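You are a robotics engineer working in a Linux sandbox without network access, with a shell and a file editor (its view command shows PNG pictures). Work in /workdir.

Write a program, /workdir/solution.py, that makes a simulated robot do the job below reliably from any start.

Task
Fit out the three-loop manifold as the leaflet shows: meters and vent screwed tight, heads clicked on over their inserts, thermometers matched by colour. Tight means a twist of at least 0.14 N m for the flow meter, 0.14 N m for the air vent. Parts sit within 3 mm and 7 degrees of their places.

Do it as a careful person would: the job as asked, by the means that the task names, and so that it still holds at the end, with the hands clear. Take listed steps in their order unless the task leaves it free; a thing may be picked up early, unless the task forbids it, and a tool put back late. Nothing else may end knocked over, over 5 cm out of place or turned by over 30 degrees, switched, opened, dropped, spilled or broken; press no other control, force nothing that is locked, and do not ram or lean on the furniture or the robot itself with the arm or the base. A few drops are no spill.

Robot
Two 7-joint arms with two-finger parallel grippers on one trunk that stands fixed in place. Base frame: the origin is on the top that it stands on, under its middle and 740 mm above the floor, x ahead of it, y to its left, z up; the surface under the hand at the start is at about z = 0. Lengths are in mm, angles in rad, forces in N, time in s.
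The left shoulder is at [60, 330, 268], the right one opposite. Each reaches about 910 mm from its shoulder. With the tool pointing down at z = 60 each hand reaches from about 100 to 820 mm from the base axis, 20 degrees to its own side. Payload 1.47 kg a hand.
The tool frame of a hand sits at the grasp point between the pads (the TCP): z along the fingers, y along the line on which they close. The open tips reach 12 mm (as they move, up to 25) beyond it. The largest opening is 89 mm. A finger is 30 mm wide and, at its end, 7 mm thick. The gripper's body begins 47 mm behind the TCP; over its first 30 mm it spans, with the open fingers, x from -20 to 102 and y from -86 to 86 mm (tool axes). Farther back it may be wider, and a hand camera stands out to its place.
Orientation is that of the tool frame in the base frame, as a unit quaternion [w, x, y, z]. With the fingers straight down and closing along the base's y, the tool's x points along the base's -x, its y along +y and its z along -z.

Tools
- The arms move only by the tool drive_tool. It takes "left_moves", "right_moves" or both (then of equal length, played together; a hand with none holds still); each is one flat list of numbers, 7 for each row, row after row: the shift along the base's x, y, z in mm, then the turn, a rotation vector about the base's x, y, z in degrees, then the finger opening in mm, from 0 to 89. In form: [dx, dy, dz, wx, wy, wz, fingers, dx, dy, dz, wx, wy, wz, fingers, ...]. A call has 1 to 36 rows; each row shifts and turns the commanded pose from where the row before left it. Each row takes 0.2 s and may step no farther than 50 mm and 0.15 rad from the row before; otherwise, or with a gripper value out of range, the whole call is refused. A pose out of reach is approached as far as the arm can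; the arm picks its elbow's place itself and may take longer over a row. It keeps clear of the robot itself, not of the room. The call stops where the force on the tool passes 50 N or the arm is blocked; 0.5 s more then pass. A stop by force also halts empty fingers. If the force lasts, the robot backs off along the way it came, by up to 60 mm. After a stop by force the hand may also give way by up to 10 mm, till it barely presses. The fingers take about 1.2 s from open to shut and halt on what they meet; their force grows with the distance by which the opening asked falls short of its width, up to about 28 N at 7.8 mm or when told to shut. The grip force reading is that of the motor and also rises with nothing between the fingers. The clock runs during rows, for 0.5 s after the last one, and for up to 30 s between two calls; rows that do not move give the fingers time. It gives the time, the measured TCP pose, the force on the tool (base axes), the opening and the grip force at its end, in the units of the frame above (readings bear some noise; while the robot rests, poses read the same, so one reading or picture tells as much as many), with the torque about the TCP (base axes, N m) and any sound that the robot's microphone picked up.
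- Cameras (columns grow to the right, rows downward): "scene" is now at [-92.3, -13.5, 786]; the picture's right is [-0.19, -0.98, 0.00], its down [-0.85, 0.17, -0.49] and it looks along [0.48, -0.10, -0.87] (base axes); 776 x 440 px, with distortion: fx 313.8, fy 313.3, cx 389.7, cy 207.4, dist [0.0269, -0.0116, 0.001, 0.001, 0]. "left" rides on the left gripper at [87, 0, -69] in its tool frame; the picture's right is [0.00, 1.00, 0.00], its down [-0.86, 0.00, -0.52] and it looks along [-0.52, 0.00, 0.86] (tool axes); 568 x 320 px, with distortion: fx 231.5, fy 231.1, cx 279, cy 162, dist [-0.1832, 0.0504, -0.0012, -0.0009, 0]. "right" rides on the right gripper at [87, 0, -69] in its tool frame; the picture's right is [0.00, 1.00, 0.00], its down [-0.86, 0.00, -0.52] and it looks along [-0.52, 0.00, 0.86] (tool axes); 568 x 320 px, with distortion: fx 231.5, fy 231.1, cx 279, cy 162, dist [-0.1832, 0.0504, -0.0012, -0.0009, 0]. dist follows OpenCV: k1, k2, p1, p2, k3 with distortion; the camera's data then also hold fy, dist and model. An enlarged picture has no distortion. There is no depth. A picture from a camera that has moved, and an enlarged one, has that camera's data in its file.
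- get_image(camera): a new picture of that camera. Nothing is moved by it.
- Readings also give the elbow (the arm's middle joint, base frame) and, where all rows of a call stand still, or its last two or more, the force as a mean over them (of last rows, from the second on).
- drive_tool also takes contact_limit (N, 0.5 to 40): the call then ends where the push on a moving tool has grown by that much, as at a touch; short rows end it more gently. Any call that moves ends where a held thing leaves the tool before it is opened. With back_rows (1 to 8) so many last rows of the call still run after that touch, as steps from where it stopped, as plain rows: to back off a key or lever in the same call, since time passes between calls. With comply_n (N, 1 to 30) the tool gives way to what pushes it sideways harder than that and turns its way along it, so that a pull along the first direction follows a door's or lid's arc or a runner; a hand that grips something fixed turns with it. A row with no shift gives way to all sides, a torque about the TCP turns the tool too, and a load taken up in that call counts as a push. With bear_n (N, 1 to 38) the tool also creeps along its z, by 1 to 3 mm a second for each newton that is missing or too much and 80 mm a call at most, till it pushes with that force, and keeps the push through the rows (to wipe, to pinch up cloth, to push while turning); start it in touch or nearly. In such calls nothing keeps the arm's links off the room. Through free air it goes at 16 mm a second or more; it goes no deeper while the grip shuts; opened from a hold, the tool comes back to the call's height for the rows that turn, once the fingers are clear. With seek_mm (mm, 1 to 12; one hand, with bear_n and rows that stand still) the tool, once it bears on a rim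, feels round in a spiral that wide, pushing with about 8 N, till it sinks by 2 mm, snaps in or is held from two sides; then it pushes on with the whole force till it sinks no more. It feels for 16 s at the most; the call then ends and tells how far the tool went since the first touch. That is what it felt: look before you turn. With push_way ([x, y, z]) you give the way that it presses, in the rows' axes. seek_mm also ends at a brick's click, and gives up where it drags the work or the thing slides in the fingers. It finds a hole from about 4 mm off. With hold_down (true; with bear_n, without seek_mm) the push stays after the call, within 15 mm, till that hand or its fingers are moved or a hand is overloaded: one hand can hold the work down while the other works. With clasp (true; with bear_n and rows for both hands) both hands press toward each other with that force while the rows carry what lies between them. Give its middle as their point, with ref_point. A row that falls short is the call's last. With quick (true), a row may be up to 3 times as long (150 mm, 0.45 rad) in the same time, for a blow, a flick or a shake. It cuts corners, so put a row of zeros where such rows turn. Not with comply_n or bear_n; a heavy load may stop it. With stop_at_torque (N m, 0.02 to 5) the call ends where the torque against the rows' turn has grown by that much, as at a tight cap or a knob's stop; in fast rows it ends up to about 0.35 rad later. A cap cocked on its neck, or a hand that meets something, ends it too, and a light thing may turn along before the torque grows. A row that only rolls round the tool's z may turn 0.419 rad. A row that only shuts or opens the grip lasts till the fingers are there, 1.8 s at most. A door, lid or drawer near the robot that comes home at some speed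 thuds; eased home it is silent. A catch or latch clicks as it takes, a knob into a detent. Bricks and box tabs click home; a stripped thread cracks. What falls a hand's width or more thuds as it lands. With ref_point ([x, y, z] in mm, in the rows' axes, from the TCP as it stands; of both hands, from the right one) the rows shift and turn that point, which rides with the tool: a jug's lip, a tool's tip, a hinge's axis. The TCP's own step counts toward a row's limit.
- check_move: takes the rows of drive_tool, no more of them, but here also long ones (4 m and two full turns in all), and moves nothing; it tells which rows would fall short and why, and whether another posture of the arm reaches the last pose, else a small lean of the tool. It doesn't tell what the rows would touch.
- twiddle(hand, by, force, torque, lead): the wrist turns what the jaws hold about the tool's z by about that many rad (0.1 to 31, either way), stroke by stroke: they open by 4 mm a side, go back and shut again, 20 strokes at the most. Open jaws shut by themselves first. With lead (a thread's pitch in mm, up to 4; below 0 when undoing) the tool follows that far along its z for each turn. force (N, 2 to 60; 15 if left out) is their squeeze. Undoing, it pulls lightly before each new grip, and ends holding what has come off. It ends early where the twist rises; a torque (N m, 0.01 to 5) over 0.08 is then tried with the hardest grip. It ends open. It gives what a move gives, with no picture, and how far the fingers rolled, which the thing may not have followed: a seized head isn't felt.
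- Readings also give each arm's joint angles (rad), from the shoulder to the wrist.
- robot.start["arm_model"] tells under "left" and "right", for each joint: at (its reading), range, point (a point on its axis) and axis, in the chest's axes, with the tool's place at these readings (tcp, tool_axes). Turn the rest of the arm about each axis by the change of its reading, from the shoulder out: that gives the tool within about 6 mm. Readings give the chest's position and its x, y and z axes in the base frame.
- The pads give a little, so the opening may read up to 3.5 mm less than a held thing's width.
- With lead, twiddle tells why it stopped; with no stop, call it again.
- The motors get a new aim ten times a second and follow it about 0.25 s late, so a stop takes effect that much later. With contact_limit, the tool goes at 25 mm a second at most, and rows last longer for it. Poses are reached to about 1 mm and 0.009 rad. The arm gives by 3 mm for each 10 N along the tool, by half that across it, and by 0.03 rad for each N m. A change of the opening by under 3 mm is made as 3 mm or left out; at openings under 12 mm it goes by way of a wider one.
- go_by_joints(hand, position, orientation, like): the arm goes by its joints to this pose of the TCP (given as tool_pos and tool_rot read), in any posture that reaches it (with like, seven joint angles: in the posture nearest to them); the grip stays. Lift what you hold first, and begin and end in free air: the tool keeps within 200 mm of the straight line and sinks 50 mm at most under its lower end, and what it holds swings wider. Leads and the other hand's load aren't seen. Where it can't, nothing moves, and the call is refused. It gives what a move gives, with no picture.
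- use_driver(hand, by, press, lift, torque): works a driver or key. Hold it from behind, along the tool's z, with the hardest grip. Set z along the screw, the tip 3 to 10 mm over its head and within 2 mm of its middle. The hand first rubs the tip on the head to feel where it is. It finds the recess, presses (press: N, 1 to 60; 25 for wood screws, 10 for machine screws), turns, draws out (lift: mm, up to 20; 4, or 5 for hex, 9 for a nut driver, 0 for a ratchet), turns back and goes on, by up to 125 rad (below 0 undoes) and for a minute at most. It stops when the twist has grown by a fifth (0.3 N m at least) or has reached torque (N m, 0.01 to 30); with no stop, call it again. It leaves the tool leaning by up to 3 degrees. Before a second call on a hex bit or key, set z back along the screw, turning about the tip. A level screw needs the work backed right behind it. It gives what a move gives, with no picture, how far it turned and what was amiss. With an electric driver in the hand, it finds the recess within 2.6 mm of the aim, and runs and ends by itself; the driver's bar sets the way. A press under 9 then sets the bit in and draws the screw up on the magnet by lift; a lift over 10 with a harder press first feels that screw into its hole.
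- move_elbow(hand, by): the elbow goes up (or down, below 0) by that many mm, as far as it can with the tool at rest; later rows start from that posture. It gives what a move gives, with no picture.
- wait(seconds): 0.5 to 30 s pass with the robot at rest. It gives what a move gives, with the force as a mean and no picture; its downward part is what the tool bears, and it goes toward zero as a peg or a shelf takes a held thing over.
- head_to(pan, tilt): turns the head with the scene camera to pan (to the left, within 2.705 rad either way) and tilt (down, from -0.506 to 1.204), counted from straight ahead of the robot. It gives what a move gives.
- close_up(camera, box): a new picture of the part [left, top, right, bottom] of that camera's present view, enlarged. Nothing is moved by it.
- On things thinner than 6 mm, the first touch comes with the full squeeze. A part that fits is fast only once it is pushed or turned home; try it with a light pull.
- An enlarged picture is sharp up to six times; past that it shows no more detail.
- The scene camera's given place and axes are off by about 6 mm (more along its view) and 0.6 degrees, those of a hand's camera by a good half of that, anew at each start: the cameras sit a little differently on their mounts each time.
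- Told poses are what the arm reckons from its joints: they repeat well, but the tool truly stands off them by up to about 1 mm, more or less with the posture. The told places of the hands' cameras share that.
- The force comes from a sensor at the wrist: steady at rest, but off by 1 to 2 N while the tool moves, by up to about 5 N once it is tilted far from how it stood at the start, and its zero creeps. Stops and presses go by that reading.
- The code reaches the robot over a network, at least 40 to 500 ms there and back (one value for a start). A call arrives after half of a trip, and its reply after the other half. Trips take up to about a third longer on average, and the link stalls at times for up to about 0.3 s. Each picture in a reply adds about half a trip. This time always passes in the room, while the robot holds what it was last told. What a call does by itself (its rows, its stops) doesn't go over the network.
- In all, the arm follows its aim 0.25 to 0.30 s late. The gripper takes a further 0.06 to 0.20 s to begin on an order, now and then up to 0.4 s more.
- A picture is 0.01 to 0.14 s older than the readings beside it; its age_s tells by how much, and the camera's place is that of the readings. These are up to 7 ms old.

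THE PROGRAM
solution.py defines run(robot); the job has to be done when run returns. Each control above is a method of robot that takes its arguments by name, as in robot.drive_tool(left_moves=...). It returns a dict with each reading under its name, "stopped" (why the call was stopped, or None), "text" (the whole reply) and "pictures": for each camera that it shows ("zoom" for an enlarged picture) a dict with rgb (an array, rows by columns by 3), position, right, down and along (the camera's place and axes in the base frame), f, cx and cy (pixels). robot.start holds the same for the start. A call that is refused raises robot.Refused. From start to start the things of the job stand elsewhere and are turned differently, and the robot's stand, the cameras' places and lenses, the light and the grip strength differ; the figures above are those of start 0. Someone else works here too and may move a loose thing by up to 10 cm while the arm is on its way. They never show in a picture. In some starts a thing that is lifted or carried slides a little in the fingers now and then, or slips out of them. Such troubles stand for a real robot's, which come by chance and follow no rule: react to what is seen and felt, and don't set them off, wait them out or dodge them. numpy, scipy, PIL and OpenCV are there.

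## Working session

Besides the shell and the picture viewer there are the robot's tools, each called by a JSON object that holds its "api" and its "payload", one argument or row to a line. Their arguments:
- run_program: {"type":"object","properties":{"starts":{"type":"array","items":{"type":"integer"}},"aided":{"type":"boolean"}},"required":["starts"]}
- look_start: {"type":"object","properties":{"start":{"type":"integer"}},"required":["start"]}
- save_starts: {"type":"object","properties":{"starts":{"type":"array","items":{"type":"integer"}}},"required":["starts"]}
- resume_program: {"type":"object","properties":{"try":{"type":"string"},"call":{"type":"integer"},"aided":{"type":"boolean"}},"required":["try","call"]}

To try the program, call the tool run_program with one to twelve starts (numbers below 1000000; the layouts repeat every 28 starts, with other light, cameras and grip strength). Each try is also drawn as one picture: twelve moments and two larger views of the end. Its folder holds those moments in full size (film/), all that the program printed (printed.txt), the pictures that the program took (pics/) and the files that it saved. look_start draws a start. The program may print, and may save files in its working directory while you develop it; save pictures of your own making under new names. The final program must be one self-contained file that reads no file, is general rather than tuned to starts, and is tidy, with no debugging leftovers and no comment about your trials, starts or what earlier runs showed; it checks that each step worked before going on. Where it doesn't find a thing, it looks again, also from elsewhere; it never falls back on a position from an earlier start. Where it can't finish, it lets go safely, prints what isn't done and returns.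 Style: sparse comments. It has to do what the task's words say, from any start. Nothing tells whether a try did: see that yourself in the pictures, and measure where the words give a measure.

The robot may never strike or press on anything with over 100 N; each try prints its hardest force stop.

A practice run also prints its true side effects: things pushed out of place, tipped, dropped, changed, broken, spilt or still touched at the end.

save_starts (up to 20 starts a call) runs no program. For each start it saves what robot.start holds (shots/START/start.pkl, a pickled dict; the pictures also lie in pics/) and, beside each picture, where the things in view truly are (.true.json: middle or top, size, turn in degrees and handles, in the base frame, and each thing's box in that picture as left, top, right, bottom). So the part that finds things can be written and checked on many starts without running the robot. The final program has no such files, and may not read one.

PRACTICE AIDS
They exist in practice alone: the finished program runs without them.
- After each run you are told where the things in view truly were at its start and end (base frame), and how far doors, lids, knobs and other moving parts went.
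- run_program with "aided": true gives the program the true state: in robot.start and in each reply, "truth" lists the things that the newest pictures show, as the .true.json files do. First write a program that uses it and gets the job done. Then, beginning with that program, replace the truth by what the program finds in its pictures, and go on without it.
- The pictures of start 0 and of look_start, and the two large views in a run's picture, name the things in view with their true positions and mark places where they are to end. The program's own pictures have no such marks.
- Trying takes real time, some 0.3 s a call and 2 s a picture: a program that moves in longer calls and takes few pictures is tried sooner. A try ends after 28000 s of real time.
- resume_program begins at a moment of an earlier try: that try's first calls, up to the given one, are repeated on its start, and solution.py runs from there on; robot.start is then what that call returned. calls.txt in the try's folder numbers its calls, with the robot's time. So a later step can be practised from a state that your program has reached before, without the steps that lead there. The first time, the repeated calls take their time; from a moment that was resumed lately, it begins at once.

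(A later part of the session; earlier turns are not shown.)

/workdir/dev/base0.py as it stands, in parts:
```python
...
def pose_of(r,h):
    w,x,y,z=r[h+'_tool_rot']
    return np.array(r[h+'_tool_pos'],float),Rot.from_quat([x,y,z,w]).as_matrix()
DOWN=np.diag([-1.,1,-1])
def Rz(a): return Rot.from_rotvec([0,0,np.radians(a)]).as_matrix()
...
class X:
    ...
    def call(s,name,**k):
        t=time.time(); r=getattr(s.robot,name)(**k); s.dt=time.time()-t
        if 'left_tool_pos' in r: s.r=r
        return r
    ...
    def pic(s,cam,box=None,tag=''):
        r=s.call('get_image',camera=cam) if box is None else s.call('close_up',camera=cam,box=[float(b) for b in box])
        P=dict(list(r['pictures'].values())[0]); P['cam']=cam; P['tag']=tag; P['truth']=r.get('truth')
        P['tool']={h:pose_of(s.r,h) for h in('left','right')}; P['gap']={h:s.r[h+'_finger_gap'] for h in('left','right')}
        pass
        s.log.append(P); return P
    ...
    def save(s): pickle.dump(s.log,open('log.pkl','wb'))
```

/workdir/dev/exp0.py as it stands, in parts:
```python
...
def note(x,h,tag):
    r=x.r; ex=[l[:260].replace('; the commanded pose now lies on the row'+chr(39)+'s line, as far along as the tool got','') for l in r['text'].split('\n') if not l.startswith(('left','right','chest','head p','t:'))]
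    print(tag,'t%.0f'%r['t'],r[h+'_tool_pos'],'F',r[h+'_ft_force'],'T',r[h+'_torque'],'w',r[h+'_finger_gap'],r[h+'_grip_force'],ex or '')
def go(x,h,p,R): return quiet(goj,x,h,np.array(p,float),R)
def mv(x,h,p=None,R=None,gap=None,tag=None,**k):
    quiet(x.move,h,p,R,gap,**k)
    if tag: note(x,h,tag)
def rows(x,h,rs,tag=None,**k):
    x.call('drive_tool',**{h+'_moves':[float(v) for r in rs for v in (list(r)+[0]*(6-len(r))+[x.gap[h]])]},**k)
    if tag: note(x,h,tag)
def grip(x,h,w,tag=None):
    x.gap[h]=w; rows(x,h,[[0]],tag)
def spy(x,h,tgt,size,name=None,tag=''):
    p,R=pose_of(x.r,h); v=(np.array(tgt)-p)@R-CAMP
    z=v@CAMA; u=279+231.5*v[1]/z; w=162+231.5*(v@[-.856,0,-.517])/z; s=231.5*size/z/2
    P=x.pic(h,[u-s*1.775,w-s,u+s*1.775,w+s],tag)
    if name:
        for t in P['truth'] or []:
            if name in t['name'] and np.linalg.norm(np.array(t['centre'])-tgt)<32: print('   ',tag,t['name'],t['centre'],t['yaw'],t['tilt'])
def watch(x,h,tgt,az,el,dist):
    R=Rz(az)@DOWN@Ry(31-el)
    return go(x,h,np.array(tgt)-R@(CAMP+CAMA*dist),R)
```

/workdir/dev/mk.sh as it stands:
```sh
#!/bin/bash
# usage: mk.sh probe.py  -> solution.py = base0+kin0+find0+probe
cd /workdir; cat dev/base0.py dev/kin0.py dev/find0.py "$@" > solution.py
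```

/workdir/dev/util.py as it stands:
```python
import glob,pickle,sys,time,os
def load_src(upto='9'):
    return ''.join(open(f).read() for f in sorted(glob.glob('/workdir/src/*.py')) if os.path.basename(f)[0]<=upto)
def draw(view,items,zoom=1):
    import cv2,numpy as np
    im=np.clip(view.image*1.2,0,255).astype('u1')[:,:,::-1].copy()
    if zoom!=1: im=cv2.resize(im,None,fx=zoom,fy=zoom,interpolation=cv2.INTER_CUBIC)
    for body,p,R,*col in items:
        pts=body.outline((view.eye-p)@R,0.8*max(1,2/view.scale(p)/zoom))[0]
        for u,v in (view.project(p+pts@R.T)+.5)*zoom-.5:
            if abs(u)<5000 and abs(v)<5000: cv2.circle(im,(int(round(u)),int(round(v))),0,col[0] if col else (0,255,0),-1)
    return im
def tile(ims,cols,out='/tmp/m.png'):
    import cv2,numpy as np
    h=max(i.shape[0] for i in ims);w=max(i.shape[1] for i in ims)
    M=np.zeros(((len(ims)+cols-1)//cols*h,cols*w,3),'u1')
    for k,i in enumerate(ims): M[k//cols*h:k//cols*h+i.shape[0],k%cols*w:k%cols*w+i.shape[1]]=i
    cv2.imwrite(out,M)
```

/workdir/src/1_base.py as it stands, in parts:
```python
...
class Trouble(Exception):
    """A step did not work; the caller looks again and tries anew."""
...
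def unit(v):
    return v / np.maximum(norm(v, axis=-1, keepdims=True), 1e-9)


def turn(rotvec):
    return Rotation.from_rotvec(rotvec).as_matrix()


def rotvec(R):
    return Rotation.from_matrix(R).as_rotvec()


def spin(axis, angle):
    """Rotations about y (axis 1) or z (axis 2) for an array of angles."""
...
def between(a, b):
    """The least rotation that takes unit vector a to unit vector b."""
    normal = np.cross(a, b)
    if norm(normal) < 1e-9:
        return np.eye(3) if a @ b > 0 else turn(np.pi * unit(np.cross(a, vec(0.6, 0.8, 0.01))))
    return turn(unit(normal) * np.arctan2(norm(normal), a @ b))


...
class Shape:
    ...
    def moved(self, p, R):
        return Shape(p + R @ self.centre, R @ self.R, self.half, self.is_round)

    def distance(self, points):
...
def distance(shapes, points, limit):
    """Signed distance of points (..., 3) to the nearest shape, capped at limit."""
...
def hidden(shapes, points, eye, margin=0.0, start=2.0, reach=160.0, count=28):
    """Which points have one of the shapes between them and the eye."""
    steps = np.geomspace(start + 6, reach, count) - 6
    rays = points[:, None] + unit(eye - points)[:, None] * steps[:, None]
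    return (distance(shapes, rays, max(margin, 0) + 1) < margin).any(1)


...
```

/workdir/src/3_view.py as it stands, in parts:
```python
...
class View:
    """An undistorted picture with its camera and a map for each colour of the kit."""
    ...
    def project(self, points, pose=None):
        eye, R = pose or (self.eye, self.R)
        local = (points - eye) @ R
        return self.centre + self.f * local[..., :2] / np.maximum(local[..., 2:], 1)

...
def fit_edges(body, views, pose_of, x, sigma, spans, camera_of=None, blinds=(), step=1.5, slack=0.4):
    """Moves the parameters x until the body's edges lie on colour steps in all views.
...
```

```bash
cd /workdir
cat > /tmp/p8.py <<'E'
def frame(z,y):
    z=unit(z); y=unit(y); return np.stack([np.cross(y,z),y,z],1)
Zv=np.array([0,0,1.])
def carry(x,foot,a,al,b,w,port,lean,name,gap0):
    h='right'; a=unit(a); R=frame(-a-Zv,np.cross(a,Zv))
    if R[2,0]<0: R=R*[-1,-1,1]
    p=np.array(foot)+a*al+Zv*b
    go(x,h,[p[0],p[1],250],Rz(180)@DOWN); go(x,h,p+[0,0,140],R); mv(x,h,p-R[:,2]*40,gap=w+8); mv(x,h,p,tag='at',contact_limit=6); grip(x,h,0,'shut'); p=pose_of(x.r,h)[0]; mv(x,h,p+[0,0,190]); x.pic(h,[279-140,320-158,279+140,320],'held'); print([ (t['centre'],t['tilt'],t['yaw']) for t in x.log[-1]['truth'] if t['centre'][2]>150])
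    R2=Rot.from_rotvec(np.cross(a,Zv)*np.pi/2).as_matrix()@R; R2=Rz(lean-np.degrees(np.arctan2(-R2[1,2],-R2[0,2])))@R2
    p2=port+R2@R.T@(p-foot)
    go(x,h,p2+[0,0,100],R2); mv(x,h,p2+[0,0,gap0+5]); mv(x,h,p2+[0,0,gap0]); spy(x,'left',port+[0,0,25+gap0/2],110,name,'over')
    rows(x,h,[[0,0,-2]]*25,'touch',contact_limit=3); print('   depth',(pose_of(x.r,h)[0]-p2).round(1))
    rows(x,h,[[0,0,-1.5]]*12,'push',contact_limit=7,comply_n=1.5); print('   depth',(pose_of(x.r,h)[0]-p2).round(1)); spy(x,'left',port+[0,0,25],110,name,'in')
    grip(x,h,w+9); mv(x,h,pose_of(x.r,h)[0]-R2[:,2]*60); mv(x,h,pose_of(x.r,h)[0]+[0,0,50]); spy(x,'left',port+[0,0,25],110,name,'free')
def run(robot):
    x=X(robot); h='left'; x.gap[h]=0; x.gap['right']=41.4
    V=np.array([244.4,105.1,77.5]); R=Rz(90)@DOWN
    def sp(tag): spy(x,'right',V+[0,0,15],70,'insert',tag)
    mv(x,h,V+[-.4,0,46]); rows(x,h,[[0,0,-1.5]]*13,contact_limit=2)
    rows(x,h,[[0,0,-1.5]]*20,'push',contact_limit=20,comply_n=1.5); sp('push')
    grip(x,h,30); mv(x,h,V+[-.4,0,48]); grip(x,h,8); rows(x,h,[[0,0,-1.5]]*13,'tip',contact_limit=2)
    rows(x,h,[[0,0,-1.5]]*24,'press',contact_limit=36,comply_n=1.5); sp('press'); mv(x,h,V+[0,0,150])
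    go(x,h,[250,450,250],DOWN); watch(x,h,V+[40,-60,35],-90,60,380)
    h='right'
    a=unit([.99,-.143,0]); A=np.array([336.6,-22.5,94.5])
    carry(x,np.array([360,-100,16])-30*a,a,46,16,32,A,180,'vent',5)
    go(x,h,A+[0,0,130],Rz(180)@DOWN); mv(x,h,A+[0,0,45],gap=44)
    x.call('twiddle',hand=h,by=25,force=15,torque=0.25,lead=1.5); note(x,h,'tw'); spy(x,'left',A+[0,0,25],110,'vent','tw'); mv(x,h,A+[0,0,150])
    a=unit([1,.05,0]); A=np.array([336.5,40.2,94.5])
    carry(x,np.array([234,-94,14])-31*a,a,55,17,14,A,180,'meter',5)
    a=unit([.955,-.295,0])
    carry(x,np.array([300,-270,20])-27*a,a,42,11,40,V,180,'head',23)
    go(x,h,V+[0,0,130],Rz(90)@DOWN); grip(x,h,19); mv(x,h,V+[0,0,85]); rows(x,h,[[0,0,-2]]*13,'tip',contact_limit=2)
    for f in (12,20,28,38):
        rows(x,h,[[0,0,-1.5]]*24,'press%d'%f,contact_limit=f,comply_n=1.5); spy(x,'left',V+[0,0,25],110,'head','press')
    x.save()
E
dev/mk.sh dev/exp0.py /tmp/p8.py
```

```text
(no output)
```

{"api": "resume_program", "payload": {
  "try": "011_start22",
  "call": 47,
  "aided": true
}}

```text
start 22: the program ran to its end; ended at 407 s after 84 calls; force stops 0; side effects: ufh head1 is still touched; picture: runs/016_start22/film.png
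truly, at the start (base frame, mm): valve insert middle [368.0, 478.0, 27.0], turned -83.0 degrees; valve insert middle [316.0, 395.0, 15.0], turned 151.0 degrees; red thermometer middle [390.0, 547.0, 22.0], turned -83.0 degrees; actuator head middle [401.0, -277.0, 20.0], turned -78.0 degrees; flow meter middle [234.0, -94.0, 14.0], turned 93.0 degrees; actuator head middle [300.0, -270.0, 20.0], turned -18.0 degrees; flow meter middle [254.0, -190.0, 45.0], turned -91.0 degrees; actuator head middle [188.0, -300.0, 20.0], turned -52.0 degrees; flow meter middle [309.0, -116.0, 14.0], turned -27.0 degrees; air vent middle [360.0, -100.0, 16.0], turned 172.0 degrees; manifold leaflet middle [564.0, 134.0, 133.0], turned -81.0 degrees; valve holder middle [364.0, 514.0, 12.0], turned -83.0 degrees; staple carton middle [570.0, 600.0, 35.0], turned -78.0 degrees; meter holder middle [286.0, -190.0, 12.0], turned -91.0 degrees
truly, at the end (base frame, mm): valve insert middle [368.0, 478.0, 27.0], turned -83.0 degrees; valve insert middle [244.0, 105.0, 80.0], turned 150.0 degrees; blue thermometer middle [191.0, 610.0, 18.0], turned 54.0 degrees; red thermometer middle [390.0, 547.0, 22.0], turned -83.0 degrees; actuator head middle [401.0, -277.0, 20.0], turned -78.0 degrees; flow meter middle [174.0, -102.0, 14.0], turned -76.0 degrees; actuator head middle [244.0, 105.0, 91.0], turned -180.0 degrees; flow meter middle [336.0, 105.0, 115.0], turned -149.0 degrees; actuator head middle [188.0, -300.0, 20.0], turned -52.0 degrees; flow meter middle [309.0, -116.0, 14.0], turned -27.0 degrees; air vent middle [336.0, -23.0, 114.0], turned -110.0 degrees; manifold leaflet middle [564.0, 134.0, 133.0], turned -81.0 degrees; meter holder middle [286.0, -191.0, 12.0],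 turned -91.0 degrees; valve holder middle [364.0, 514.0, 12.0], turned -83.0 degrees
, 137.1] F [0.2, 0.1, 0.3] T [-0.02, 0.02, 0.0] w 47.9 0.0 ['fingers rolled: 17.628', 'strokes: 7']
    tw air vent [336.0, -23.0, 114.0] -109.0 0
at t334 [280.8, -91.3, 52.7] F [0.7, -0.1, 1.6] T [0.02, -0.08, -0.01] w 22.0 0.0 ['stopped in row 1 (right hand): the force on the tool changed by as much as was asked']
shut t335 [280.5, -91.3, 53.5] F [0.1, -0.7, 0.9] T [0.07, -0.05, -0.01] w 0.0 22.1 
[]
touch t347 [297.2, 40.9, 126.8] F [-0.1, 0.0, 0.0] T [0.0, 0.01, 0.01] w 0.0 21.9 
   depth [  0.2   0.3 -45.3]
push t350 [297.2, 40.8, 108.6] F [0.0, 0.2, 0.0] T [-0.01, 0.01, 0.01] w 0.0 22.5 
   depth [  0.2   0.2 -63.5]
at t363 [313.6, -274.1, 32.0] F [0.5, 0.4, 0.4] T [-0.03, 0.01, 0.06] w 47.9 0.0 
shut t365 [313.9, -274.2, 32.1] F [0.6, 0.6, 0.7] T [-0.04, 0.0, 0.06] w 39.5 26.9 
[([300.0, -270.0, 210.0], 90, -106.0)]
    over actuator head [244.0, 104.0, 127.0] -180.0 1
touch t376 [232.7, 104.6, 117.3] F [-0.2, 0.2, -0.8] T [-0.01, 0.0, 0.0] w 39.5 27.0 ['stopped in row 15 (right hand): the force on the tool changed by as much as was asked']
   depth [ 0.4 -0.6 -1.7]
push t378 [232.2, 104.9, 113.8] F [-0.2, 0.2, -0.1] T [-0.02, 0.03, -0.01] w 39.5 26.6 ['stopped in row 6 (right hand): the force on the tool changed by as much as was asked']
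   depth [-0.1 -0.3 -5.2]
    in actuator head [244.0, 105.0, 99.0] -180.0 1
    free actuator head [244.0, 105.0, 99.0] -180.0 1
tip t392 [243.8, 105.2, 151.3] F [-0.2, 0.1, 0.8] T [-0.04, -0.01, 0.0] w 19.4 0.1 ['stopped in row 8 (right hand): the force on the tool changed by as much as was asked']
press12 t395 [244.3, 106.2, 149.1] F [0.1, 0.1, 0.8] T [-0.06, 0.02, 0.0] w 19.4 0.0 ['stopped in row 8 (right hand): the force on the tool changed by as much as was asked']
    press actuator head [244.0, 105.0, 97.0] -180.0 1
press20 t397 [244.6, 106.9, 148.0] F [0.3, 0.6, 0.1] T [-0.09, 0.04, 0.0] w 19.4 0.3 ['stopped in row 10 (right hand): the force on the tool changed by as much as was asked']
    press actuator head [244.0, 106.0, 96.0] 180.0 1
press28 t401 [245.0, 107.4, 146.3] F [-0.3, 0.1, 0.4] T [-0.03, -0.05, 0.0] w 8.4 0.0 ['heard: snap', 'stopped in row 15 (right hand): the force on the tool changed by as much as was asked']
    press actuator head [244.0, 105.0, 91.0] 180.0 1
press38 t407 [246.2, 106.0, 142.5] F [-0.6, -2.9, 6.3] T [-0.06, 0.08, 0.05] w 27.0 0.1 ['stopped in row 24 (right hand): the force on the tool changed by as much as was asked']
    press actuator head [244.0, 105.0, 91.0] -180.0 0
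```

```bash
cd /workdir; sed 's/stopped in row \([0-9]*\) (.* hand): the force on the tool changed by as much as was asked/r\1/' runs/016_start22/printed.txt | cut -c1-260 | head -36
```

```text
push t206 [243.8, 104.9, 108.5] F [0.8, -0.6, -1.2] T [0.01, 0.02, 0.01] w 22.8 27.5 ['r13']
    push valve insert [244.0, 105.0, 83.0] 150.0 0
tip t211 [243.7, 105.5, 119.2] F [-0.1, -0.2, 0.4] T [0.07, 0.01, 0.0] w 7.2 0.1 ['r6']
press t216 [243.6, 105.5, 116.3] F [-0.3, 0.1, 0.3] T [0.01, -0.01, 0.0] w 7.2 0.3 ['r18']
    press valve insert [244.0, 105.0, 80.0] 150.0 0
at t238 [376.6, -102.4, 32.6] F [1.1, -1.0, 1.1] T [-0.06, -0.03, 0.04] w 41.4 0.0 
shut t239 [376.1, -102.0, 32.6] F [0.5, 0.8, 0.4] T [-0.03, 0.01, 0.05] w 31.9 27.8 
[([361.0, -100.0, 206.0], 90, 91.0)]
    over air vent [337.0, -22.0, 129.0] 180.0 0
touch t248 [320.4, -22.1, 138.0] F [-1.4, -0.5, -0.4] T [-0.04, 0.08, 0.0] w 31.9 27.5 ['r6']
   depth [ 0.4  0.1 -2.7]
push t249 [320.1, -22.3, 137.6] F [-0.8, -0.7, -0.3] T [-0.04, 0.09, 0.0] w 31.9 27.7 ['r4']
   depth [ 0.1 -0.1 -3.1]
    in air vent [337.0, -22.0, 122.0] 180.0 0
    free air vent [336.0, -23.0, 119.0] -180.0 0
tw t322 [336.3, -22.6, 137.1] F [0.2, 0.1, 0.3] T [-0.02, 0.02, 0.0] w 47.9 0.0 ['fingers rolled: 17.628', 'strokes: 7']
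    tw air vent [336.0, -23.0, 114.0] -109.0 0
at t334 [280.8, -91.3, 52.7] F [0.7, -0.1, 1.6] T [0.02, -0.08, -0.01] w 22.0 0.0 ['r1']
shut t335 [280.5, -91.3, 53.5] F [0.1, -0.7, 0.9] T [0.07, -0.05, -0.01] w 0.0 22.1 
[]
touch t347 [297.2, 40.9, 126.8] F [-0.1, 0.0, 0.0] T [0.0, 0.01, 0.01] w 0.0 21.9 
   depth [  0.2   0.3 -45.3]
push t350 [297.2, 40.8, 108.6] F [0.0, 0.2, 0.0] T [-0.01, 0.01, 0.01] w 0.0 22.5 
   depth [  0.2   0.2 -63.5]
at t363 [313.6, -274.1, 32.0] F [0.5, 0.4, 0.4] T [-0.03, 0.01, 0.06] w 47.9 0.0 
shut t365 [313.9, -274.2, 32.1] F [0.6, 0.6, 0.7] T [-0.04, 0.0, 0.06] w 39.5 26.9 
[([300.0, -270.0, 210.0], 90, -106.0)]
    over actuator head [244.0, 104.0, 127.0] -180.0 1
touch t376 [232.7, 104.6, 117.3] F [-0.2, 0.2, -0.8] T [-0.01, 0.0, 0.0] w 39.5 27.0 ['r15']
   depth [ 0.4 -0.6 -1.7]
push t378 [232.2, 104.9, 113.8] F [-0.2, 0.2, -0.1] T [-0.02, 0.03, -0.01] w 39.5 26.6 ['r6']
   depth [-0.1 -0.3 -5.2]
    in actuator head [244.0, 105.0, 99.0] -180.0 1
    free actuator head [244.0, 105.0, 99.0] -180.0 1
tip t392 [243.8, 105.2, 151.3] F [-0.2, 0.1, 0.8] T [-0.04, -0.01, 0.0] w 19.4 0.1 ['r8']
press12 t395 [244.3, 106.2, 149.1] F [0.1, 0.1, 0.8] T [-0.06, 0.02, 0.0] w 19.4 0.0 ['r8']
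```

```bash
cd /workdir
python3 - <<'E'
import json,glob,collections
S=collections.defaultdict(dict)
for s in range(28):
  for f in glob.glob(f'shots/{s}/pics/*.true.json'):
    for t in json.load(open(f))['things']:
        if t['name'] in('staple carton','pipe coil','manifold leaflet','meter holder','valve holder'): S[t['name']][s]=(int(t['centre'][0]),int(t['centre'][1]),int(t['yaw']))
for k,v in S.items(): print(k,' '.join('%d:%d,%d,%d'%(s,*p) for s,p in v.items()))
E
```

```text
manifold leaflet 0:593,-79,-91 1:596,179,-75 2:586,254,-96 3:500,-147,-86 4:543,-95,-101 5:498,-109,-81 6:530,-205,-109 7:536,-211,-104 8:626,-84,-94 9:600,-202,-93 10:570,-82,-87 11:638,157,-95 12:605,99,-88 13:593,-174,-87 14:564,-73,-90 15:601,212,-77 16:523,167,-87 17:541,17,-89 18:580,-103,-88 19:505,-143,-94 20:497,-228,-95 21:595,-47,-75 22:564,134,-81 23:606,173,-81 25:604,64,-94 26:573,-164,-97 27:624,-222,-91
valve holder 0:347,224,-77 1:330,491,-94 2:211,498,-124 3:181,113,-95 5:240,150,-90 6:240,150,-90 7:240,150,-90 8:290,200,-90 9:359,136,-96 10:301,178,-106 12:304,498,-90 13:253,161,-89 14:311,200,-91 16:290,500,-90 17:290,450,-90 18:290,200,-90 19:181,163,-81 20:297,120,-89 21:321,191,-100 22:364,514,-83 23:290,500,-90 25:308,510,-65 26:240,150,-90 27:394,117,-89
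meter holder 0:298,-493,-88 1:310,-195,-90 2:193,-181,-67 3:260,-545,-90 5:270,-491,-97 6:260,-545,-90 7:260,-545,-90 8:203,-448,-102 10:260,-545,-90 11:304,-120,-89 12:304,-168,-88 13:261,-535,-88 15:259,-139,-87 16:323,-185,-85 17:299,-184,-79 18:283,-489,-93 19:260,-545,-90 20:260,-545,-90 22:286,-190,-91 23:280,-147,-86 24:275,-136,-80 25:296,-183,-93 26:260,-545,-90
staple carton 1:570,600,-78 2:570,600,-78 5:520,250,-78 7:520,250,-78 10:520,250,-78 12:570,600,-78 13:520,250,-78 14:570,300,-78 16:570,600,-78 17:570,550,-78 19:520,250,-78 22:570,600,-78 26:520,250,-78
pipe coil 24:590,-300,-90
```

```bash
cd /workdir/dev; cat > dims.py <<'E'
from util import *
exec(load_src('3'))
np.set_printoptions(precision=2,suppress=True,linewidth=200)
x=pickle.load(open('/tmp/x22.pkl','rb')); M={'right':x[:6],'left':x[6:12]}
ld=lambda n:pickle.load(open(f'/workdir/runs/{n}_start22/log.pkl','rb'))
L10,L11,L12,L16=map(ld,('010','011','012','016'))
print([(k,P['tag']) for k,P in enumerate(L16)]); print([ (np.round(P['q'],1).tolist()) for P in ld('009')[10:13]])
def V(P): return View(P,P['cam'],(1,1,1),M[P['cam']])
def fit(body,P,p,a):
    v=V(P); R0=between(Z,unit(vec(*a))); 
    pose=lambda x:(x[:3],R0@turn(vec(x[3],x[4],0)))
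    f=fit_edges(body,[v],pose,np.r_[p,0,0.],vec(1.5,1.5,1.5,.03,.03),(2.5,1.5,1),slack=.1); print(f.x,f.support)
    p,R=pose(f.x); im=draw(v,[(body,p,R)],2); c=(v.project(p+R[:,2]*body.length/2)*2).astype(int)
    c=np.clip(c,[210,250],[im.shape[1]-210,im.shape[0]-250]); return im[c[1]-250:c[1]+250,c[0]-210:c[0]+210]
ims=[fit(METER,L11[3],vec(309,-116,14)-31*vec(-.468,-.884,0),(-.468,-.884,0)),fit(METER,L11[5],vec(203,-95,14),(1,.05,0)),fit(VENT,L11[3],vec(330.3,-95.7,16),(.99,-.143,0)),fit(HEAD,L11[4],vec(274.2,-262,20),(.955,-.295,0)),
 fit(INSERT,L16[1],vec(244.4,105.1,65.5),Z),fit(VENT,L16[5],vec(336.6,-22.5,89),Z),fit(HEAD,L12[11],vec(244,106,69),Z),fit(INSERT,L11[7],vec(245,105,82),Z)]
tile(ims,4)
E
python3 dims.py
```

```text
[(0, 'push'), (1, 'press'), (2, 'held'), (3, 'over'), (4, 'in'), (5, 'free'), (6, 'tw'), (7, 'held'), (8, 'over'), (9, 'in'), (10, 'free'), (11, 'held'), (12, 'over'), (13, 'in'), (14, 'free'), (15, 'press'), (16, 'press'), (17, 'press'), (18, 'press')]
[[1.2, 0.3, -0.0, 1.6, 0.0, 1.2, -0.4], [-1.9, -1.9, 0.7, 1.8, 1.1, 2.9, 2.2], [0.6, -0.7, -0.0, 2.8, 0.6, 0.9, -1.3]]
[323.85 -87.75  16.02   0.01   0.02] 0.7083760347429476
[203.85 -95.45  15.01  -0.02  -0.02] 0.6432557423886234
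[331.38 -94.98  16.14   0.    -0.01] 0.4751626300858254
[ 276.21 -261.55   24.23    0.     -0.02] 0.5566798019290925
[244.39 105.2   65.03  -0.01  -0.01] 0.2707495629278364
[336.78 -22.76  87.79   0.02  -0.  ] 0.2515598820610208
[244.35 110.02  72.75  -0.01  -0.  ] 0.6209802557390395
[245.4  105.91  82.01  -0.    -0.01] 0.40320017987159684
```

View /tmp/m.png

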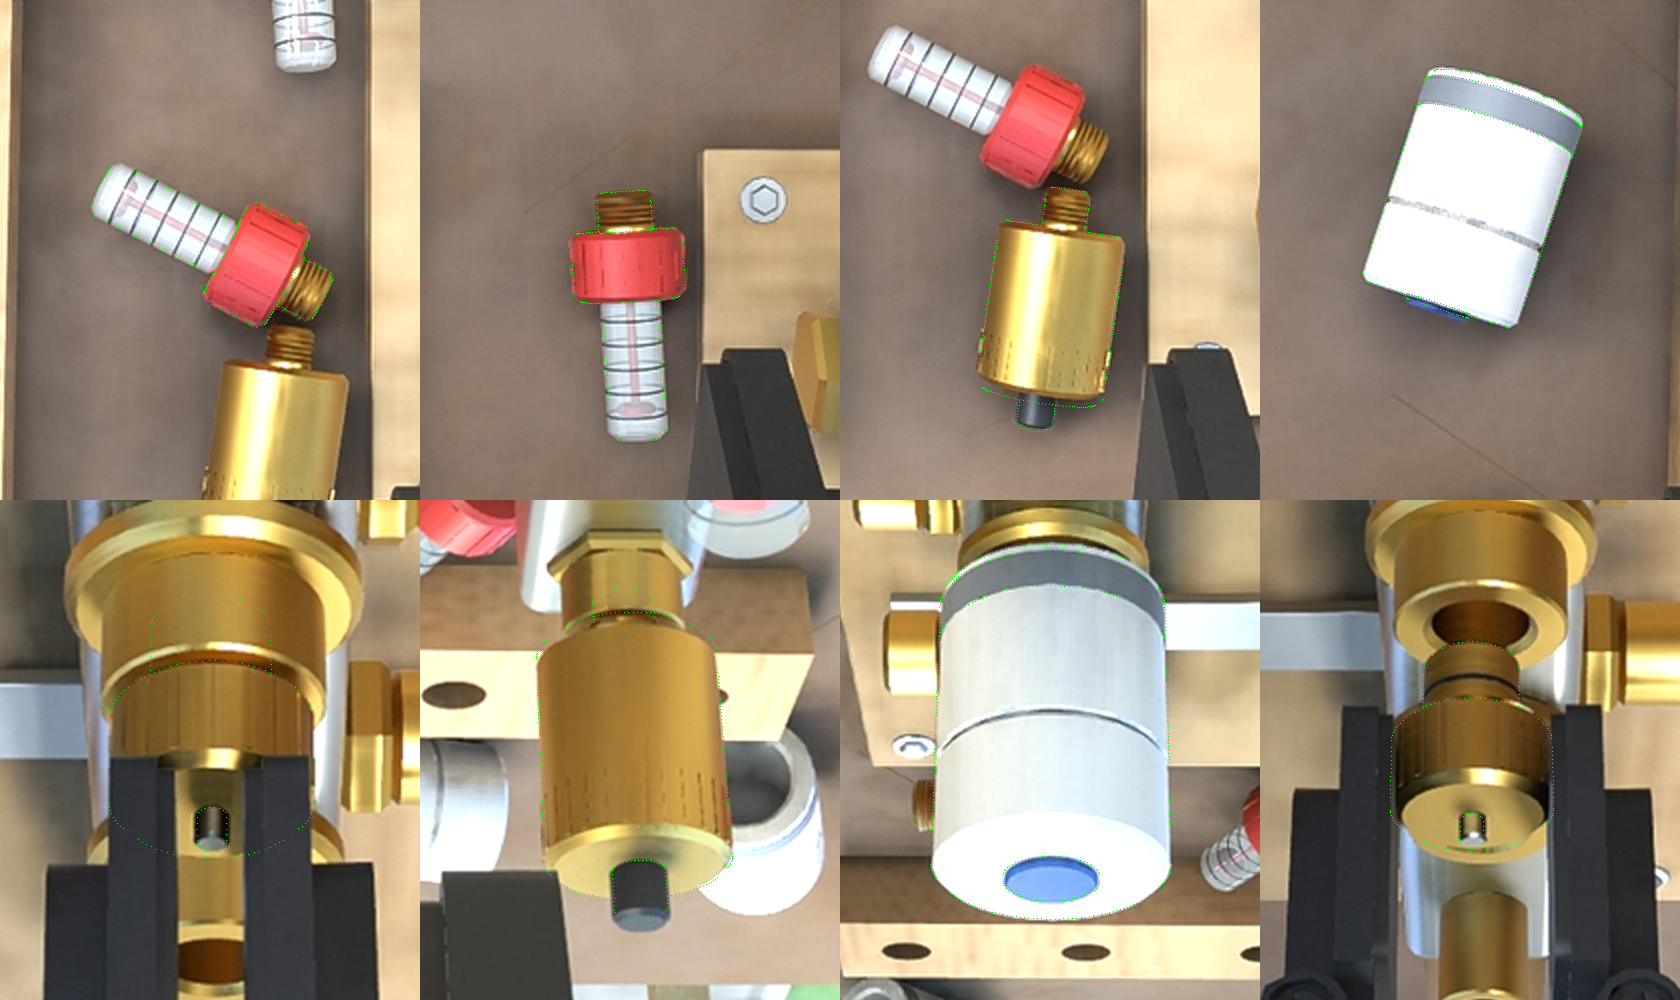

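```bash
cd /workdir
cat > src/4_body.py <<'E'


# ---------------------------------------------------------------- the robot's body

SHOULDERS = {"left": vec(60, 330, 268), "right": vec(60, -330, 268)}
JOINT_SIGNS = {"left": vec(-1, 1, -1, 1, -1, 1, -1), "right": np.ones(7)}
JOINT_LOW = vec(-2.7, -1.6, -1.8, 0.45, -2.4, -0.9, -2.7)
JOINT_HIGH = vec(2.7, 1.9, 1.8, 3.05, 2.4, 2.6, 2.7)
LINKS = np.array([[0, 0, 0], [0, 0, 293], [52.5, 0, 0], [-77.5, 0, 342.5], [0, 0, 0], [-76, 0, 97], [0, 0, 149.8]])
FLANGE_TO_TOOL = vec(-1, -1, 1)
LENS, GAZE = vec(87, 0, -69), unit(vec(-0.517, 0, 0.856))
PAD_HALF_WIDTH, PAD_LENGTH, WIDEST = 15.5, 39.0, 89.0

# Balls that cover the arm: link, place in the link's frame, radius. The first three are the upper arm.
ARM_BALLS = np.array([[1, 0, 0, 100, 75], [1, 0, 0, 190, 75], [3, 0, 0, 0, 90], [3, -50, 0, 75, 70],
                      [3, -77, 0, 145, 58], [3, -77, 0, 210, 58], [3, -77, 0, 275, 62], [3, -77, 0, 342, 68],
                      [5, -76, 0, 0, 52], [5, -76, 0, 50, 46]])
TRUNK = [rod((0, 0, 0), (0, 0, 55), 62), box((-60, 27), (-35, 35), (0, 130)), rod((-8, 0, 130), (-140, 0, 640), 28),
         rod((-130, 0, 660), (-130, 0, 860), 90)]
for _shoulder in SHOULDERS.values():
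    TRUNK += [rod(_shoulder * (1, 1, 0), _shoulder - 95 * Z, 65), rod(_shoulder - 95 * Z, _shoulder + 50 * Z, 98)]


def link_frames(hand, q):
    """Origins and axes of the seven links and, last, of the tool, for joint angles (..., 7)."""
    q = np.asarray(q, float) * JOINT_SIGNS[hand]
    p, R = np.broadcast_to(SHOULDERS[hand], q.shape[:-1] + (3,)), np.eye(3)
    frames = []
    for k, link in enumerate(LINKS):
        R = R @ spin(2 - k % 2, q[..., k])
        frames.append((p, R))
        p = p + R @ link
    return frames + [(p, R * FLANGE_TO_TOOL)]


def postures(hand, p, R):
    """Joint angles that reach a tool pose, sampled along the arm's spare freedom."""
    q7 = np.linspace(JOINT_LOW[6], JOINT_HIGH[6], 160)
    R6 = (R * FLANGE_TO_TOOL) @ spin(2, -q7)
    wrist = p - R[:, 2] * LINKS[6, 2] - R6 @ LINKS[5] - SHOULDERS[hand]
    upper, fore = LINKS[1] + LINKS[2], LINKS[3]
    bend = ((wrist ** 2).sum(1) - upper @ upper - fore @ fore) / (2 * norm(upper) * norm(fore))
    q4 = np.arccos(np.clip(bend, -1, 1)) + np.arctan2(upper[0], upper[2]) - np.arctan2(fore[0], fore[2])
    R4 = spin(1, q4)

    def split(v, axis):
        along = (v * axis).sum(1)
        rest = v - along[:, None] * axis
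        return along, norm(rest, axis=1) + 1e-9, unit(rest)

    inner, outer = unit(upper + R4 @ fore), unit(wrist)
    fore_along, fore_across, fore_side = split(R4[:, :, 2], inner)
    hinge_along, hinge_across, hinge_side = split(R6[:, :, 1], outer)
    swivel = -fore_along * hinge_along / (fore_across * hinge_across)
    valid = (np.abs(bend) < 1) & (np.abs(swivel) < 1)
    swivel = np.clip(swivel, -1, 1)[:, None]
    found = []
    for way in (1, -1):
        side = swivel * hinge_side + way * np.sqrt(1 - swivel ** 2) * np.cross(outer, hinge_side)
        R3 = (np.stack([outer, side, np.cross(outer, side)], -1)
              @ np.stack([inner, fore_side, np.cross(inner, fore_side)], -2))
        M = (R3 @ R4).transpose(0, 2, 1) @ R6
        q5, q6 = np.arctan2(-M[:, 0, 1], M[:, 1, 1]), np.arctan2(-M[:, 2, 0], M[:, 2, 2])
        for flip in (1, -1):
            q1 = np.arctan2(flip * R3[:, 1, 2], flip * R3[:, 0, 2])
            q2 = flip * np.arccos(np.clip(R3[:, 2, 2], -1, 1))
            q3 = np.arctan2(flip * R3[:, 2, 1], -flip * R3[:, 2, 0])
            found.append((np.stack([q1, q2, q3, q4, q5, q6, q7], 1) * JOINT_SIGNS[hand])[valid])
    q = np.vstack(found)
    return q[((q >= JOINT_LOW) & (q <= JOINT_HIGH)).all(1)]


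def strain(q):
    """How far postures are from an easy one with the elbow up."""
    cramped = np.maximum(0.35 - np.minimum(q - JOINT_LOW, JOINT_HIGH - q), 0)
    return q ** 2 @ vec(0.03, 0, 0.5, 0, 0.3, 0, 0.04) + 3 * (cramped ** 2).sum(-1)


def tip_reach(opening):
    """How far the finger tips lie beyond the TCP."""
    return np.sqrt(55 ** 2 - (opening / 2 - 9) ** 2) - 30.04


def hand_balls(opening):
    """Balls (x, y, z, radius) in the tool frame that cover the gripper; the bulky ones with some room."""
    y, z = opening / 2, tip_reach(opening)
    pivot, joint = vec(0, 35, -91), vec(0, y + 26, z - 61)
    elbow = pivot + turn(X * (0.70 - np.arcsin((y - 9) / 55))) @ vec(0, 47, 24)
    finger = [(x, y + 3.5, z - back, 3.5) for x in (-12, -6, 0, 6, 12) for back in (3.5, 9, 15, 22, 29, 35.5)]
    finger += [(x, y + out, z - 0.5, 0.5) for x in (-15, 15) for out in (0.5, 6.5)]
    finger += [(x, y + 9, z - back, 4.5) for x in (-4, 4) for back in (11, 18, 25, 32, 39)]
    finger += [(x, y + 11, z - 46, 9) for x in (-7, 7)]
    finger += [(*place + x * X, 11) for x in (-6, 6) for place in (joint, elbow, (elbow + pivot) / 2)]
    finger = np.array(finger)
    body = [(x, side, -60, 14) for x in (-11, 11) for side in (-38, -19, 0, 19, 38)]
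    body += [(0, side, back, r) for back, r in ((-80, 29), (-105, 36), (-135, 42)) for side in (r - 56, 0, 56 - r)]
    body += [(0, 0, -175, 45), (-42, 0, -100, 25), (95, 0, -83, 25), (50, 0, -113, 13), (70, 0, -101, 13)]
    return np.vstack([finger, finger * (1, -1, 1, 1), body])


def arm_balls(hand, q):
    """Centres (..., n, 3) and radii of the balls that cover the arm."""
    frames = link_frames(hand, q)
    centres = [frames[link][0] + frames[link][1] @ place for link, place in zip(ARM_BALLS[:, 0], ARM_BALLS[:, 1:4])]
    return np.stack(centres, -2), ARM_BALLS[:, 4]


def carried(balls, p, R):
    """Where balls in the tool frame are at tool poses p (..., 3), R (..., 3, 3)."""
    return p[..., None, :] + balls[:, :3] @ np.swapaxes(R, -1, -2)


def clearance(shapes, centres, radii, limit):
    """The least gap between balls (..., n) and the shapes or the table, capped at limit."""
    gaps = centres[..., 2] - radii
    for group in (radii < 12, radii >= 12):
        if group.any():
            reach = distance(shapes, centres[..., group, :], limit + radii[group].max()) - radii[group]
            gaps[..., group] = np.minimum(gaps[..., group], reach)
    return np.minimum(gaps.min(-1), limit)


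def finger_shapes(opening):
    """What the fingers hide from their own camera, in the tool frame."""
    y, z = opening / 2, tip_reach(opening)
    return [shape for side in (1, -1) for shape in (
        box((-15.5, 15.5), (side * y, side * (y + 7)), (z - PAD_LENGTH, z)),
        box((-8, 8), (side * y, side * (y + 13.5)), (z - 45, z - 7)),
        box((-15, 15), (side * (y + 2), side * (y + 36)), (-80, z - 39)))]
E
cat > src/5_motion.py <<'E'


# ---------------------------------------------------------------- moving

class Arm:
    """One arm with its gripper and camera; obstacles() tells what it has to keep clear of."""

    def __init__(self, link, hand, obstacles):
        self.link, self.hand, self.obstacles = link, hand, obstacles
        self.side = 1 if hand == "left" else -1
        self.shoulder = SHOULDERS[hand]
        self.other = None
        self.opening = self.gap
        self.load = np.zeros((0, 4))
        self.mount, self.gain = np.zeros(6), np.ones(3)
        self.parked = False

    @property
    def pose(self):
        w, x, y, z = self.link.state[self.hand + "_tool_rot"]
        return np.array(self.link.state[self.hand + "_tool_pos"], float), Rotation.from_quat([x, y, z, w]).as_matrix()

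    @property
    def joints(self):
        return np.array(self.link.state[self.hand + "_joint angles"], float)

    @property
    def gap(self):
        return min(self.link.state[self.hand + "_finger_gap"], WIDEST)

    def shapes(self):
        """The arm and its gripper where they are now, as obstacles."""
        frames = link_frames(self.hand, self.joints)
        centres, _ = arm_balls(self.hand, self.joints)
        p, R = frames[7]
        return [rod(self.shoulder, centres[2], 80), rod(centres[2] - 60 * Z, centres[2] + 70 * Z, 90),
                rod(centres[3], frames[5][0], 68), rod(frames[5][0], centres[8], 62),
                rod(p - R[:, 2] * 300, p - R[:, 2] * 50, 62), box((-40, 112), (-86, 86), (-110, 25)).moved(p, R)]

    def room(self, q, balls, shapes):
        """The clearance of postures (n, 7), with the hand covered by these balls."""
        centres, radii = arm_balls(self.hand, q)
        hand = carried(balls, *link_frames(self.hand, q)[7])
        shapes = shapes + self.other.shapes()
        upper = norm(hand[:, :, None] - centres[:, None, :3], axis=-1) - balls[:, 3:] - radii[:3]
        return np.min([clearance(shapes + TRUNK, hand, balls[:, 3], 30), upper.min((1, 2)),
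                       clearance(shapes + TRUNK, centres[:, 3:], radii[3:], 30),
                       clearance(shapes + TRUNK[:4], centres[:, :3], radii[:3], 30)], 0)

    def posture(self, p, R, near=None, pull=0.05, balls=None):
        """The best free posture for a tool pose with its cost, or None and infinity."""
        q = postures(self.hand, p, R)
        cost = strain(q) + pull * ((q - (self.joints if near is None else near)) ** 2).sum(1)
        order = np.argsort(cost)[:48:2]
        if len(order):
            room = self.room(q[order], hand_balls(60)[-24:] if balls is None else balls, self.obstacles())
            cost = np.where(room > 0, cost[order] + 0.02 * np.maximum(12 - room, 0), np.inf)
            if np.isfinite(cost.min()):
                return q[order[cost.argmin()]], cost.min()
        return None, np.inf

    def route(self, goal):
        """Postures to pass through on the way to the goal; the arm moves evenly between them."""
        shapes, start = self.obstacles(), self.joints
        balls = np.vstack([hand_balls(self.gap)[::2], hand_balls(self.gap)[-24:], self.load])
        ends = self.room(np.array([start, goal]), balls, shapes)

        def is_free(a, b):
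            q = np.linspace(a, b, int(np.abs(b - a).max() / 0.04) + 3)
            tool = link_frames(self.hand, q)[7][0]
            needed = np.full(len(q), 22.0)
            for end, posture, gap in ((a, start, ends[0]), (b, goal, ends[1])):
                if end is posture:
                    away = norm(tool - tool[0 if end is a else -1], axis=1)
                    needed = np.minimum(needed, gap - 3 + 0.15 * away)
            return (self.room(q, balls, shapes) >= needed).all()

        if is_free(start, goal):
            return [goal]
        stops = []
        for q in (start, goal):
            p, R = link_frames(self.hand, q)[7]
            outward = unit((p - self.shoulder) * (1, 1, 0))
            middle = self.shoulder + 330 * outward + 110 * Z
            upright = between(R[:, 2], -Z) @ R
            poses = [(p + 70 * Z, R), (p + 160 * Z, R), (p + 130 * Z, upright), (middle, upright), (middle, R)]
            stops.append([self.posture(*pose, near=q, pull=1.0)[0] for pose in poses])
        first, last = ([q for q in group if q is not None] for group in stops)
        routes = [[a] for a in first + last] + [[a, b] for a in first for b in last]
        routes += [[first[0], a, b, last[0]] for a in first[2:] for b in last[2:]]
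        routes.sort(key=lambda via: (np.abs(np.diff([start, *via, goal], axis=0)).max(1) + 0.7).sum())
        checked = {}
        for via in routes:
            for a, b in zip([start] + via, via + [goal]):
                if (id(a), id(b)) not in checked:
                    checked[id(a), id(b)] = is_free(a, b)
                if not checked[id(a), id(b)]:
                    break
            else:
                return via + [goal]
        raise Trouble(f"the {self.hand} arm has no free way")

    def swing(self, a, b):
        """Goes evenly from posture a to b, in halves where the tool strays far from a straight line."""
        tool, R = link_frames(self.hand, np.linspace(a, b, 15))[7]
        strays = norm(tool - np.linspace(tool[0], tool[-1], 15), axis=1).max()
        if strays > 150 or tool[:, 2].min() < min(tool[0, 2], tool[-1, 2]) - 35:
            self.swing(a, (a + b) / 2)
            self.swing((a + b) / 2, b)
            return
        x, y, z, w = Rotation.from_matrix(R[-1]).as_quat().tolist()
        reply = self.link.call("go_by_joints", hand=self.hand, position=tool[-1].tolist(),
                               orientation=[w, x, y, z], like=b.tolist())
        if reply["stopped"] or norm(self.pose[0] - tool[-1]) > 8:
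            raise Trouble(f"the {self.hand} arm did not get there: {reply['stopped']}")

    def go(self, q):
        self.parked = False
        if np.abs(q - self.joints).max() > 0.01:
            for stop in self.route(q):
                self.swing(self.joints, stop)

    def go_to(self, p, R):
        q, _ = self.posture(p, R)
        if q is None:
            raise Trouble(f"the {self.hand} arm cannot reach {p.round()}")
        self.go(q)

    def park(self):
        if not self.parked:
            self.go_to(self.shoulder + vec(-20, self.side * 400, 90), spin(2, -self.side * np.pi / 2) @ DOWN)
            self.parked = True

    def rows_to(self, p, R=None, step=30.0):
        here, now = self.pose
        twist = np.zeros(3) if R is None else rotvec(R @ now.T)
        count = int(np.ceil(max(norm(p - here) / step, norm(twist) / 0.12, 0.01)))
        return [*((p - here) / count).tolist(), *np.degrees(twist / count).tolist(), float(self.opening)] * count

    def drive(self, rows, **options):
        self.parked = False
        return self.link.call("drive_tool", **{self.hand + "_moves": rows[:36 * 7]}, **options)

    def can_glide(self, p, R=None):
        reply = self.link.call("check_move", **{self.hand + "_moves": self.rows_to(p, R)})
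        return "every row is in reach" in reply["text"]

    def glide(self, p, R=None, step=30.0, **options):
        """Moves the tool straight; tells why it was stopped, if it was."""
        return self.drive(self.rows_to(p, R, step), **options)["stopped"]

    def push(self, depth, force):
        """Pushes straight down, giving way sideways, until it bears with that force."""
        return self.drive(self.rows_to(self.pose[0] - depth * Z, step=1.5), contact_limit=force, comply_n=1.5)

    def grip(self, opening):
        if abs(opening - self.opening) > 1:
            self.opening = opening
            self.drive([0.0] * 6 + [float(opening)])
        return self.gap

    def view(self, point, half_height):
        """An enlarged picture round a point, so many mm up and down from it."""
        p, R = self.pose
        seen = (point - p) @ R - LENS
        depth = max(seen @ GAZE, 30)
        frame = self.link.robot.start["pictures"][self.hand]
        size = vec(*frame["rgb"].shape[1::-1])
        slope = vec(seen[1], seen @ np.cross(GAZE, Y)) / depth
        middle = vec(frame["cx"], frame["cy"]) + frame["f"] * slope * (1 - 0.17 * min(slope @ slope, 1))
        half = size * min(frame["f"] * half_height / depth / size[1], 0.5)
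        middle = np.clip(middle, half, size - half)
        reply = self.link.call("close_up", camera=self.hand, box=[*(middle - half).tolist(), *(middle + half).tolist()])
        fingers = [shape.moved(p, R) for shape in finger_shapes(self.gap)]
        return View(next(iter(reply["pictures"].values())), self.hand, self.gain, self.mount, fingers)

    def aim(self, point, reach, slant=0.0, bearings=None, away=None):
        """Puts the camera so far from a point, looking at it with a slant from the vertical.

        bearings are the choices for the side that the camera's top faces, from the outward
        direction; the place keeps apart from the eye given as away.
        """
        outward = np.arctan2(*(point - self.shoulder)[1::-1])
        choices = []
        for bearing in rad(np.arange(-135, 136, 45)) if bearings is None else bearings:
            R = spin(2, outward + bearing + np.pi) @ DOWN @ spin(1, np.arctan2(-GAZE[0], GAZE[2]) - slant)
            eye = point - R @ GAZE * reach
            q, cost = self.posture(eye - R @ LENS, R, pull=0.15)
            if q is not None and (away is None or norm(eye - away) > 0.3 * reach):
                blocked = hidden(self.obstacles() + TRUNK, (point + 25 * Z)[None], eye, 8, 20, reach - 60)[0]
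                choices.append((cost + 2 * blocked, q))
        for _, q in sorted(choices, key=lambda choice: choice[0])[:3]:
            try:
                return self.go(q)
            except Trouble:
                continue
        raise Trouble(f"the {self.hand} camera cannot be aimed at {point.round()}")


class Link:
    """The line to the robot; keeps the latest readings."""

    def __init__(self, robot):
        self.robot, self.state = robot, robot.start

    def call(self, name, **arguments):
        try:
            reply = getattr(self.robot, name)(**arguments)
        except self.robot.Refused as refusal:
            raise Trouble(f"{name} was refused: {refusal}") from None
        if "left_tool_pos" in reply:
            self.state = reply
        return reply
E
python3 - <<'E'
import sys,pickle
sys.path.insert(0,'/workdir/dev')
from util import *
exec(load_src('5'))
d=pickle.load(open('/workdir/shots/22/start.pkl','rb')); print(d.keys()); print({k:(v if k!='rgb' else v.shape) for k,v in d['pictures']['left'].items()})
for h in HANDS:
    q=np.array(d[h+'_joint angles']); p,R=link_frames(h,q)[7]; Q=postures(h,p,R); print(p,d[h+'_tool_pos'],len(Q),np.abs(link_frames(h,Q)[7][0]-p).max(),Q[strain(Q).argmin()].round(2),q)
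print(hand_balls(89)[-24:].shape,hand_balls(89)[46:52].round(),hand_balls(28)[46:52].round(),len(hand_balls(28)))
E
```

```text
dict_keys(['stopped', 'text', 't', 'left_tool_pos', 'left_tool_rot', 'left_ft_force', 'left_torque', 'left_finger_gap', 'left_grip_force', 'left_joint angles', 'left_elbow', 'right_tool_pos', 'right_tool_rot', 'right_ft_force', 'right_torque', 'right_finger_gap', 'right_grip_force', 'right_joint angles', 'right_elbow', 'chest position', 'chest axes', 'head pan, tilt', 'pictures', 'arm_model'])
{'position': array([345.9, 453.8, 415.1]), 'right': array([-0.0023,  1.    , -0.0014]), 'down': array([0.8555, 0.0027, 0.5179]), 'along': array([ 5.179e-01, -1.000e-04, -8.555e-01]), 'f': 231.5, 'cx': 279.0, 'cy': 162.0, 'fy': 231.1, 'dist': array([-0.1832,  0.0504, -0.0012, -0.0009,  0.    ]), 'model': 'radial', 'age_s': 0.091, 'rgb': (320, 568, 3)}
[432.17164398 454.44115815 344.50350138] [432.6, 454.0, 344.8] 41 1.7760231685315375e-07 [-1.15 -0.39  0.67  2.    0.24  1.46  2.6 ] [-0.953 -0.342  0.52   2.     0.169  1.445  2.663]
[390.04378712  40.10263796 283.64007803] [389.6, 40.1, 283.0] 47 7.295363957382506e-08 [ 0.71  0.06  0.14  1.81 -0.01  1.27 -2.29] [ 0.759  0.058  0.086  1.813 -0.005  1.269 -2.295]
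(24, 4) [[ -6.  70. -49.  11.]
 [ -6.  82. -67.  11.]
 [ -6.  59. -79.  11.]
 [  6.  70. -49.  11.]
 [  6.  82. -67.  11.]
 [  6.  59. -79.  11.]] [[ -6.  40. -36.  11.]
 [ -6.  60. -44.  11.]
 [ -6.  47. -68.  11.]
 [  6.  40. -36.  11.]
 [  6.  60. -44.  11.]
 [  6.  47. -68.  11.]] 128
```

```bash
cd /workdir; cat >> dev/util.py <<'E'
def wire(view,shapes,im=None,col=(0,255,0),zoom=1):
    import cv2,numpy as np,itertools
    if im is None:
        im=np.clip(view.image*1.2,0,255).astype('u1')[:,:,::-1].copy()
        if zoom!=1: im=cv2.resize(im,None,fx=zoom,fy=zoom,interpolation=cv2.INTER_CUBIC)
    def line(P):
        if ((P-view.eye)@view.R[:,2]).min()<10: return
        cv2.polylines(im,[(((view.project(P)+.5)*zoom-.5)*16).astype(np.int32)],False,col,1,cv2.LINE_AA,4)
    for s in shapes:
        if s.is_round:
            a=np.linspace(0,6.29,32)
            for z in(-1,1): line(s.centre+(np.stack([np.cos(a),np.sin(a),0*a+z],1)*s.half)@s.R.T)
        else:
            C=list(itertools.product((-1,1),repeat=3))
            for a,b in itertools.combinations(C,2):
                if sum(i!=j for i,j in zip(a,b))==1: line(s.centre+(np.array([a,b])*s.half)@s.R.T)
    return im
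E
cat > /tmp/t.py <<'E'
import sys; sys.path.insert(0,'/workdir/dev')
from util import *
exec(load_src('3'))
def manifold_shapes():
    shapes=[box((-100,100),(-177,228),(0,12))]
    for x,z in ((46,65),(-46,45)):
        shapes+=[box((x-16,x+16),(-150,163),(z-16,z+16)),rod((x,-158,z),(x,-150,z),14),rod((x,163,z),(x,218,z),14),box((x-21,x+21),(191,204),(z+22,z+31)),rod((x,137,z),(x,137,z+35.3),8.8)]
        for y in(-65,0,65): shapes+=[rod((x,y,z),(x-38,y,z),10)]
        for y in(-86,108): shapes+=[box((x-16,x+16),(y-9,y+9),(12,z-16))]
    for y in(-86,108): shapes+=[box((-77,77),(y-9,y+9),(12,15))]
    for y in(-65,0,65): shapes+=[rod((46,y,81),(46,y,87),15),rod((46,y,81),(46,y,94.5),12.2),rod((-46,y,61),(-46,y,64),16),rod((-46,y,61),(-46,y,77.5),12.5)]
    shapes+=[rod((46,-127.7,81),(46,-127.7,87),13),rod((46,-127.7,81),(46,-127.7,94.5),10.6)]
    return shapes
L=pickle.load(open('/workdir/runs/006_start1/log.pkl','rb'))
M={'right':np.r_[.74,-1.34,-4.82,rad([.02,-.32,.52])],'left':np.r_[.15,1.41,1.82,rad([.05,.11,.19])]}
S=[s.moved(vec(294.98,107.34,0),np.eye(3)) for s in manifold_shapes()]
tile([wire(View(L[k],L[k]['cam'],(1,1,1),M[L[k]['cam']]),S,zoom=1.5) for k in (0,15,8,9,11,16)],2)
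E
python3 /tmp/t.py
```

```text
(no output)
```

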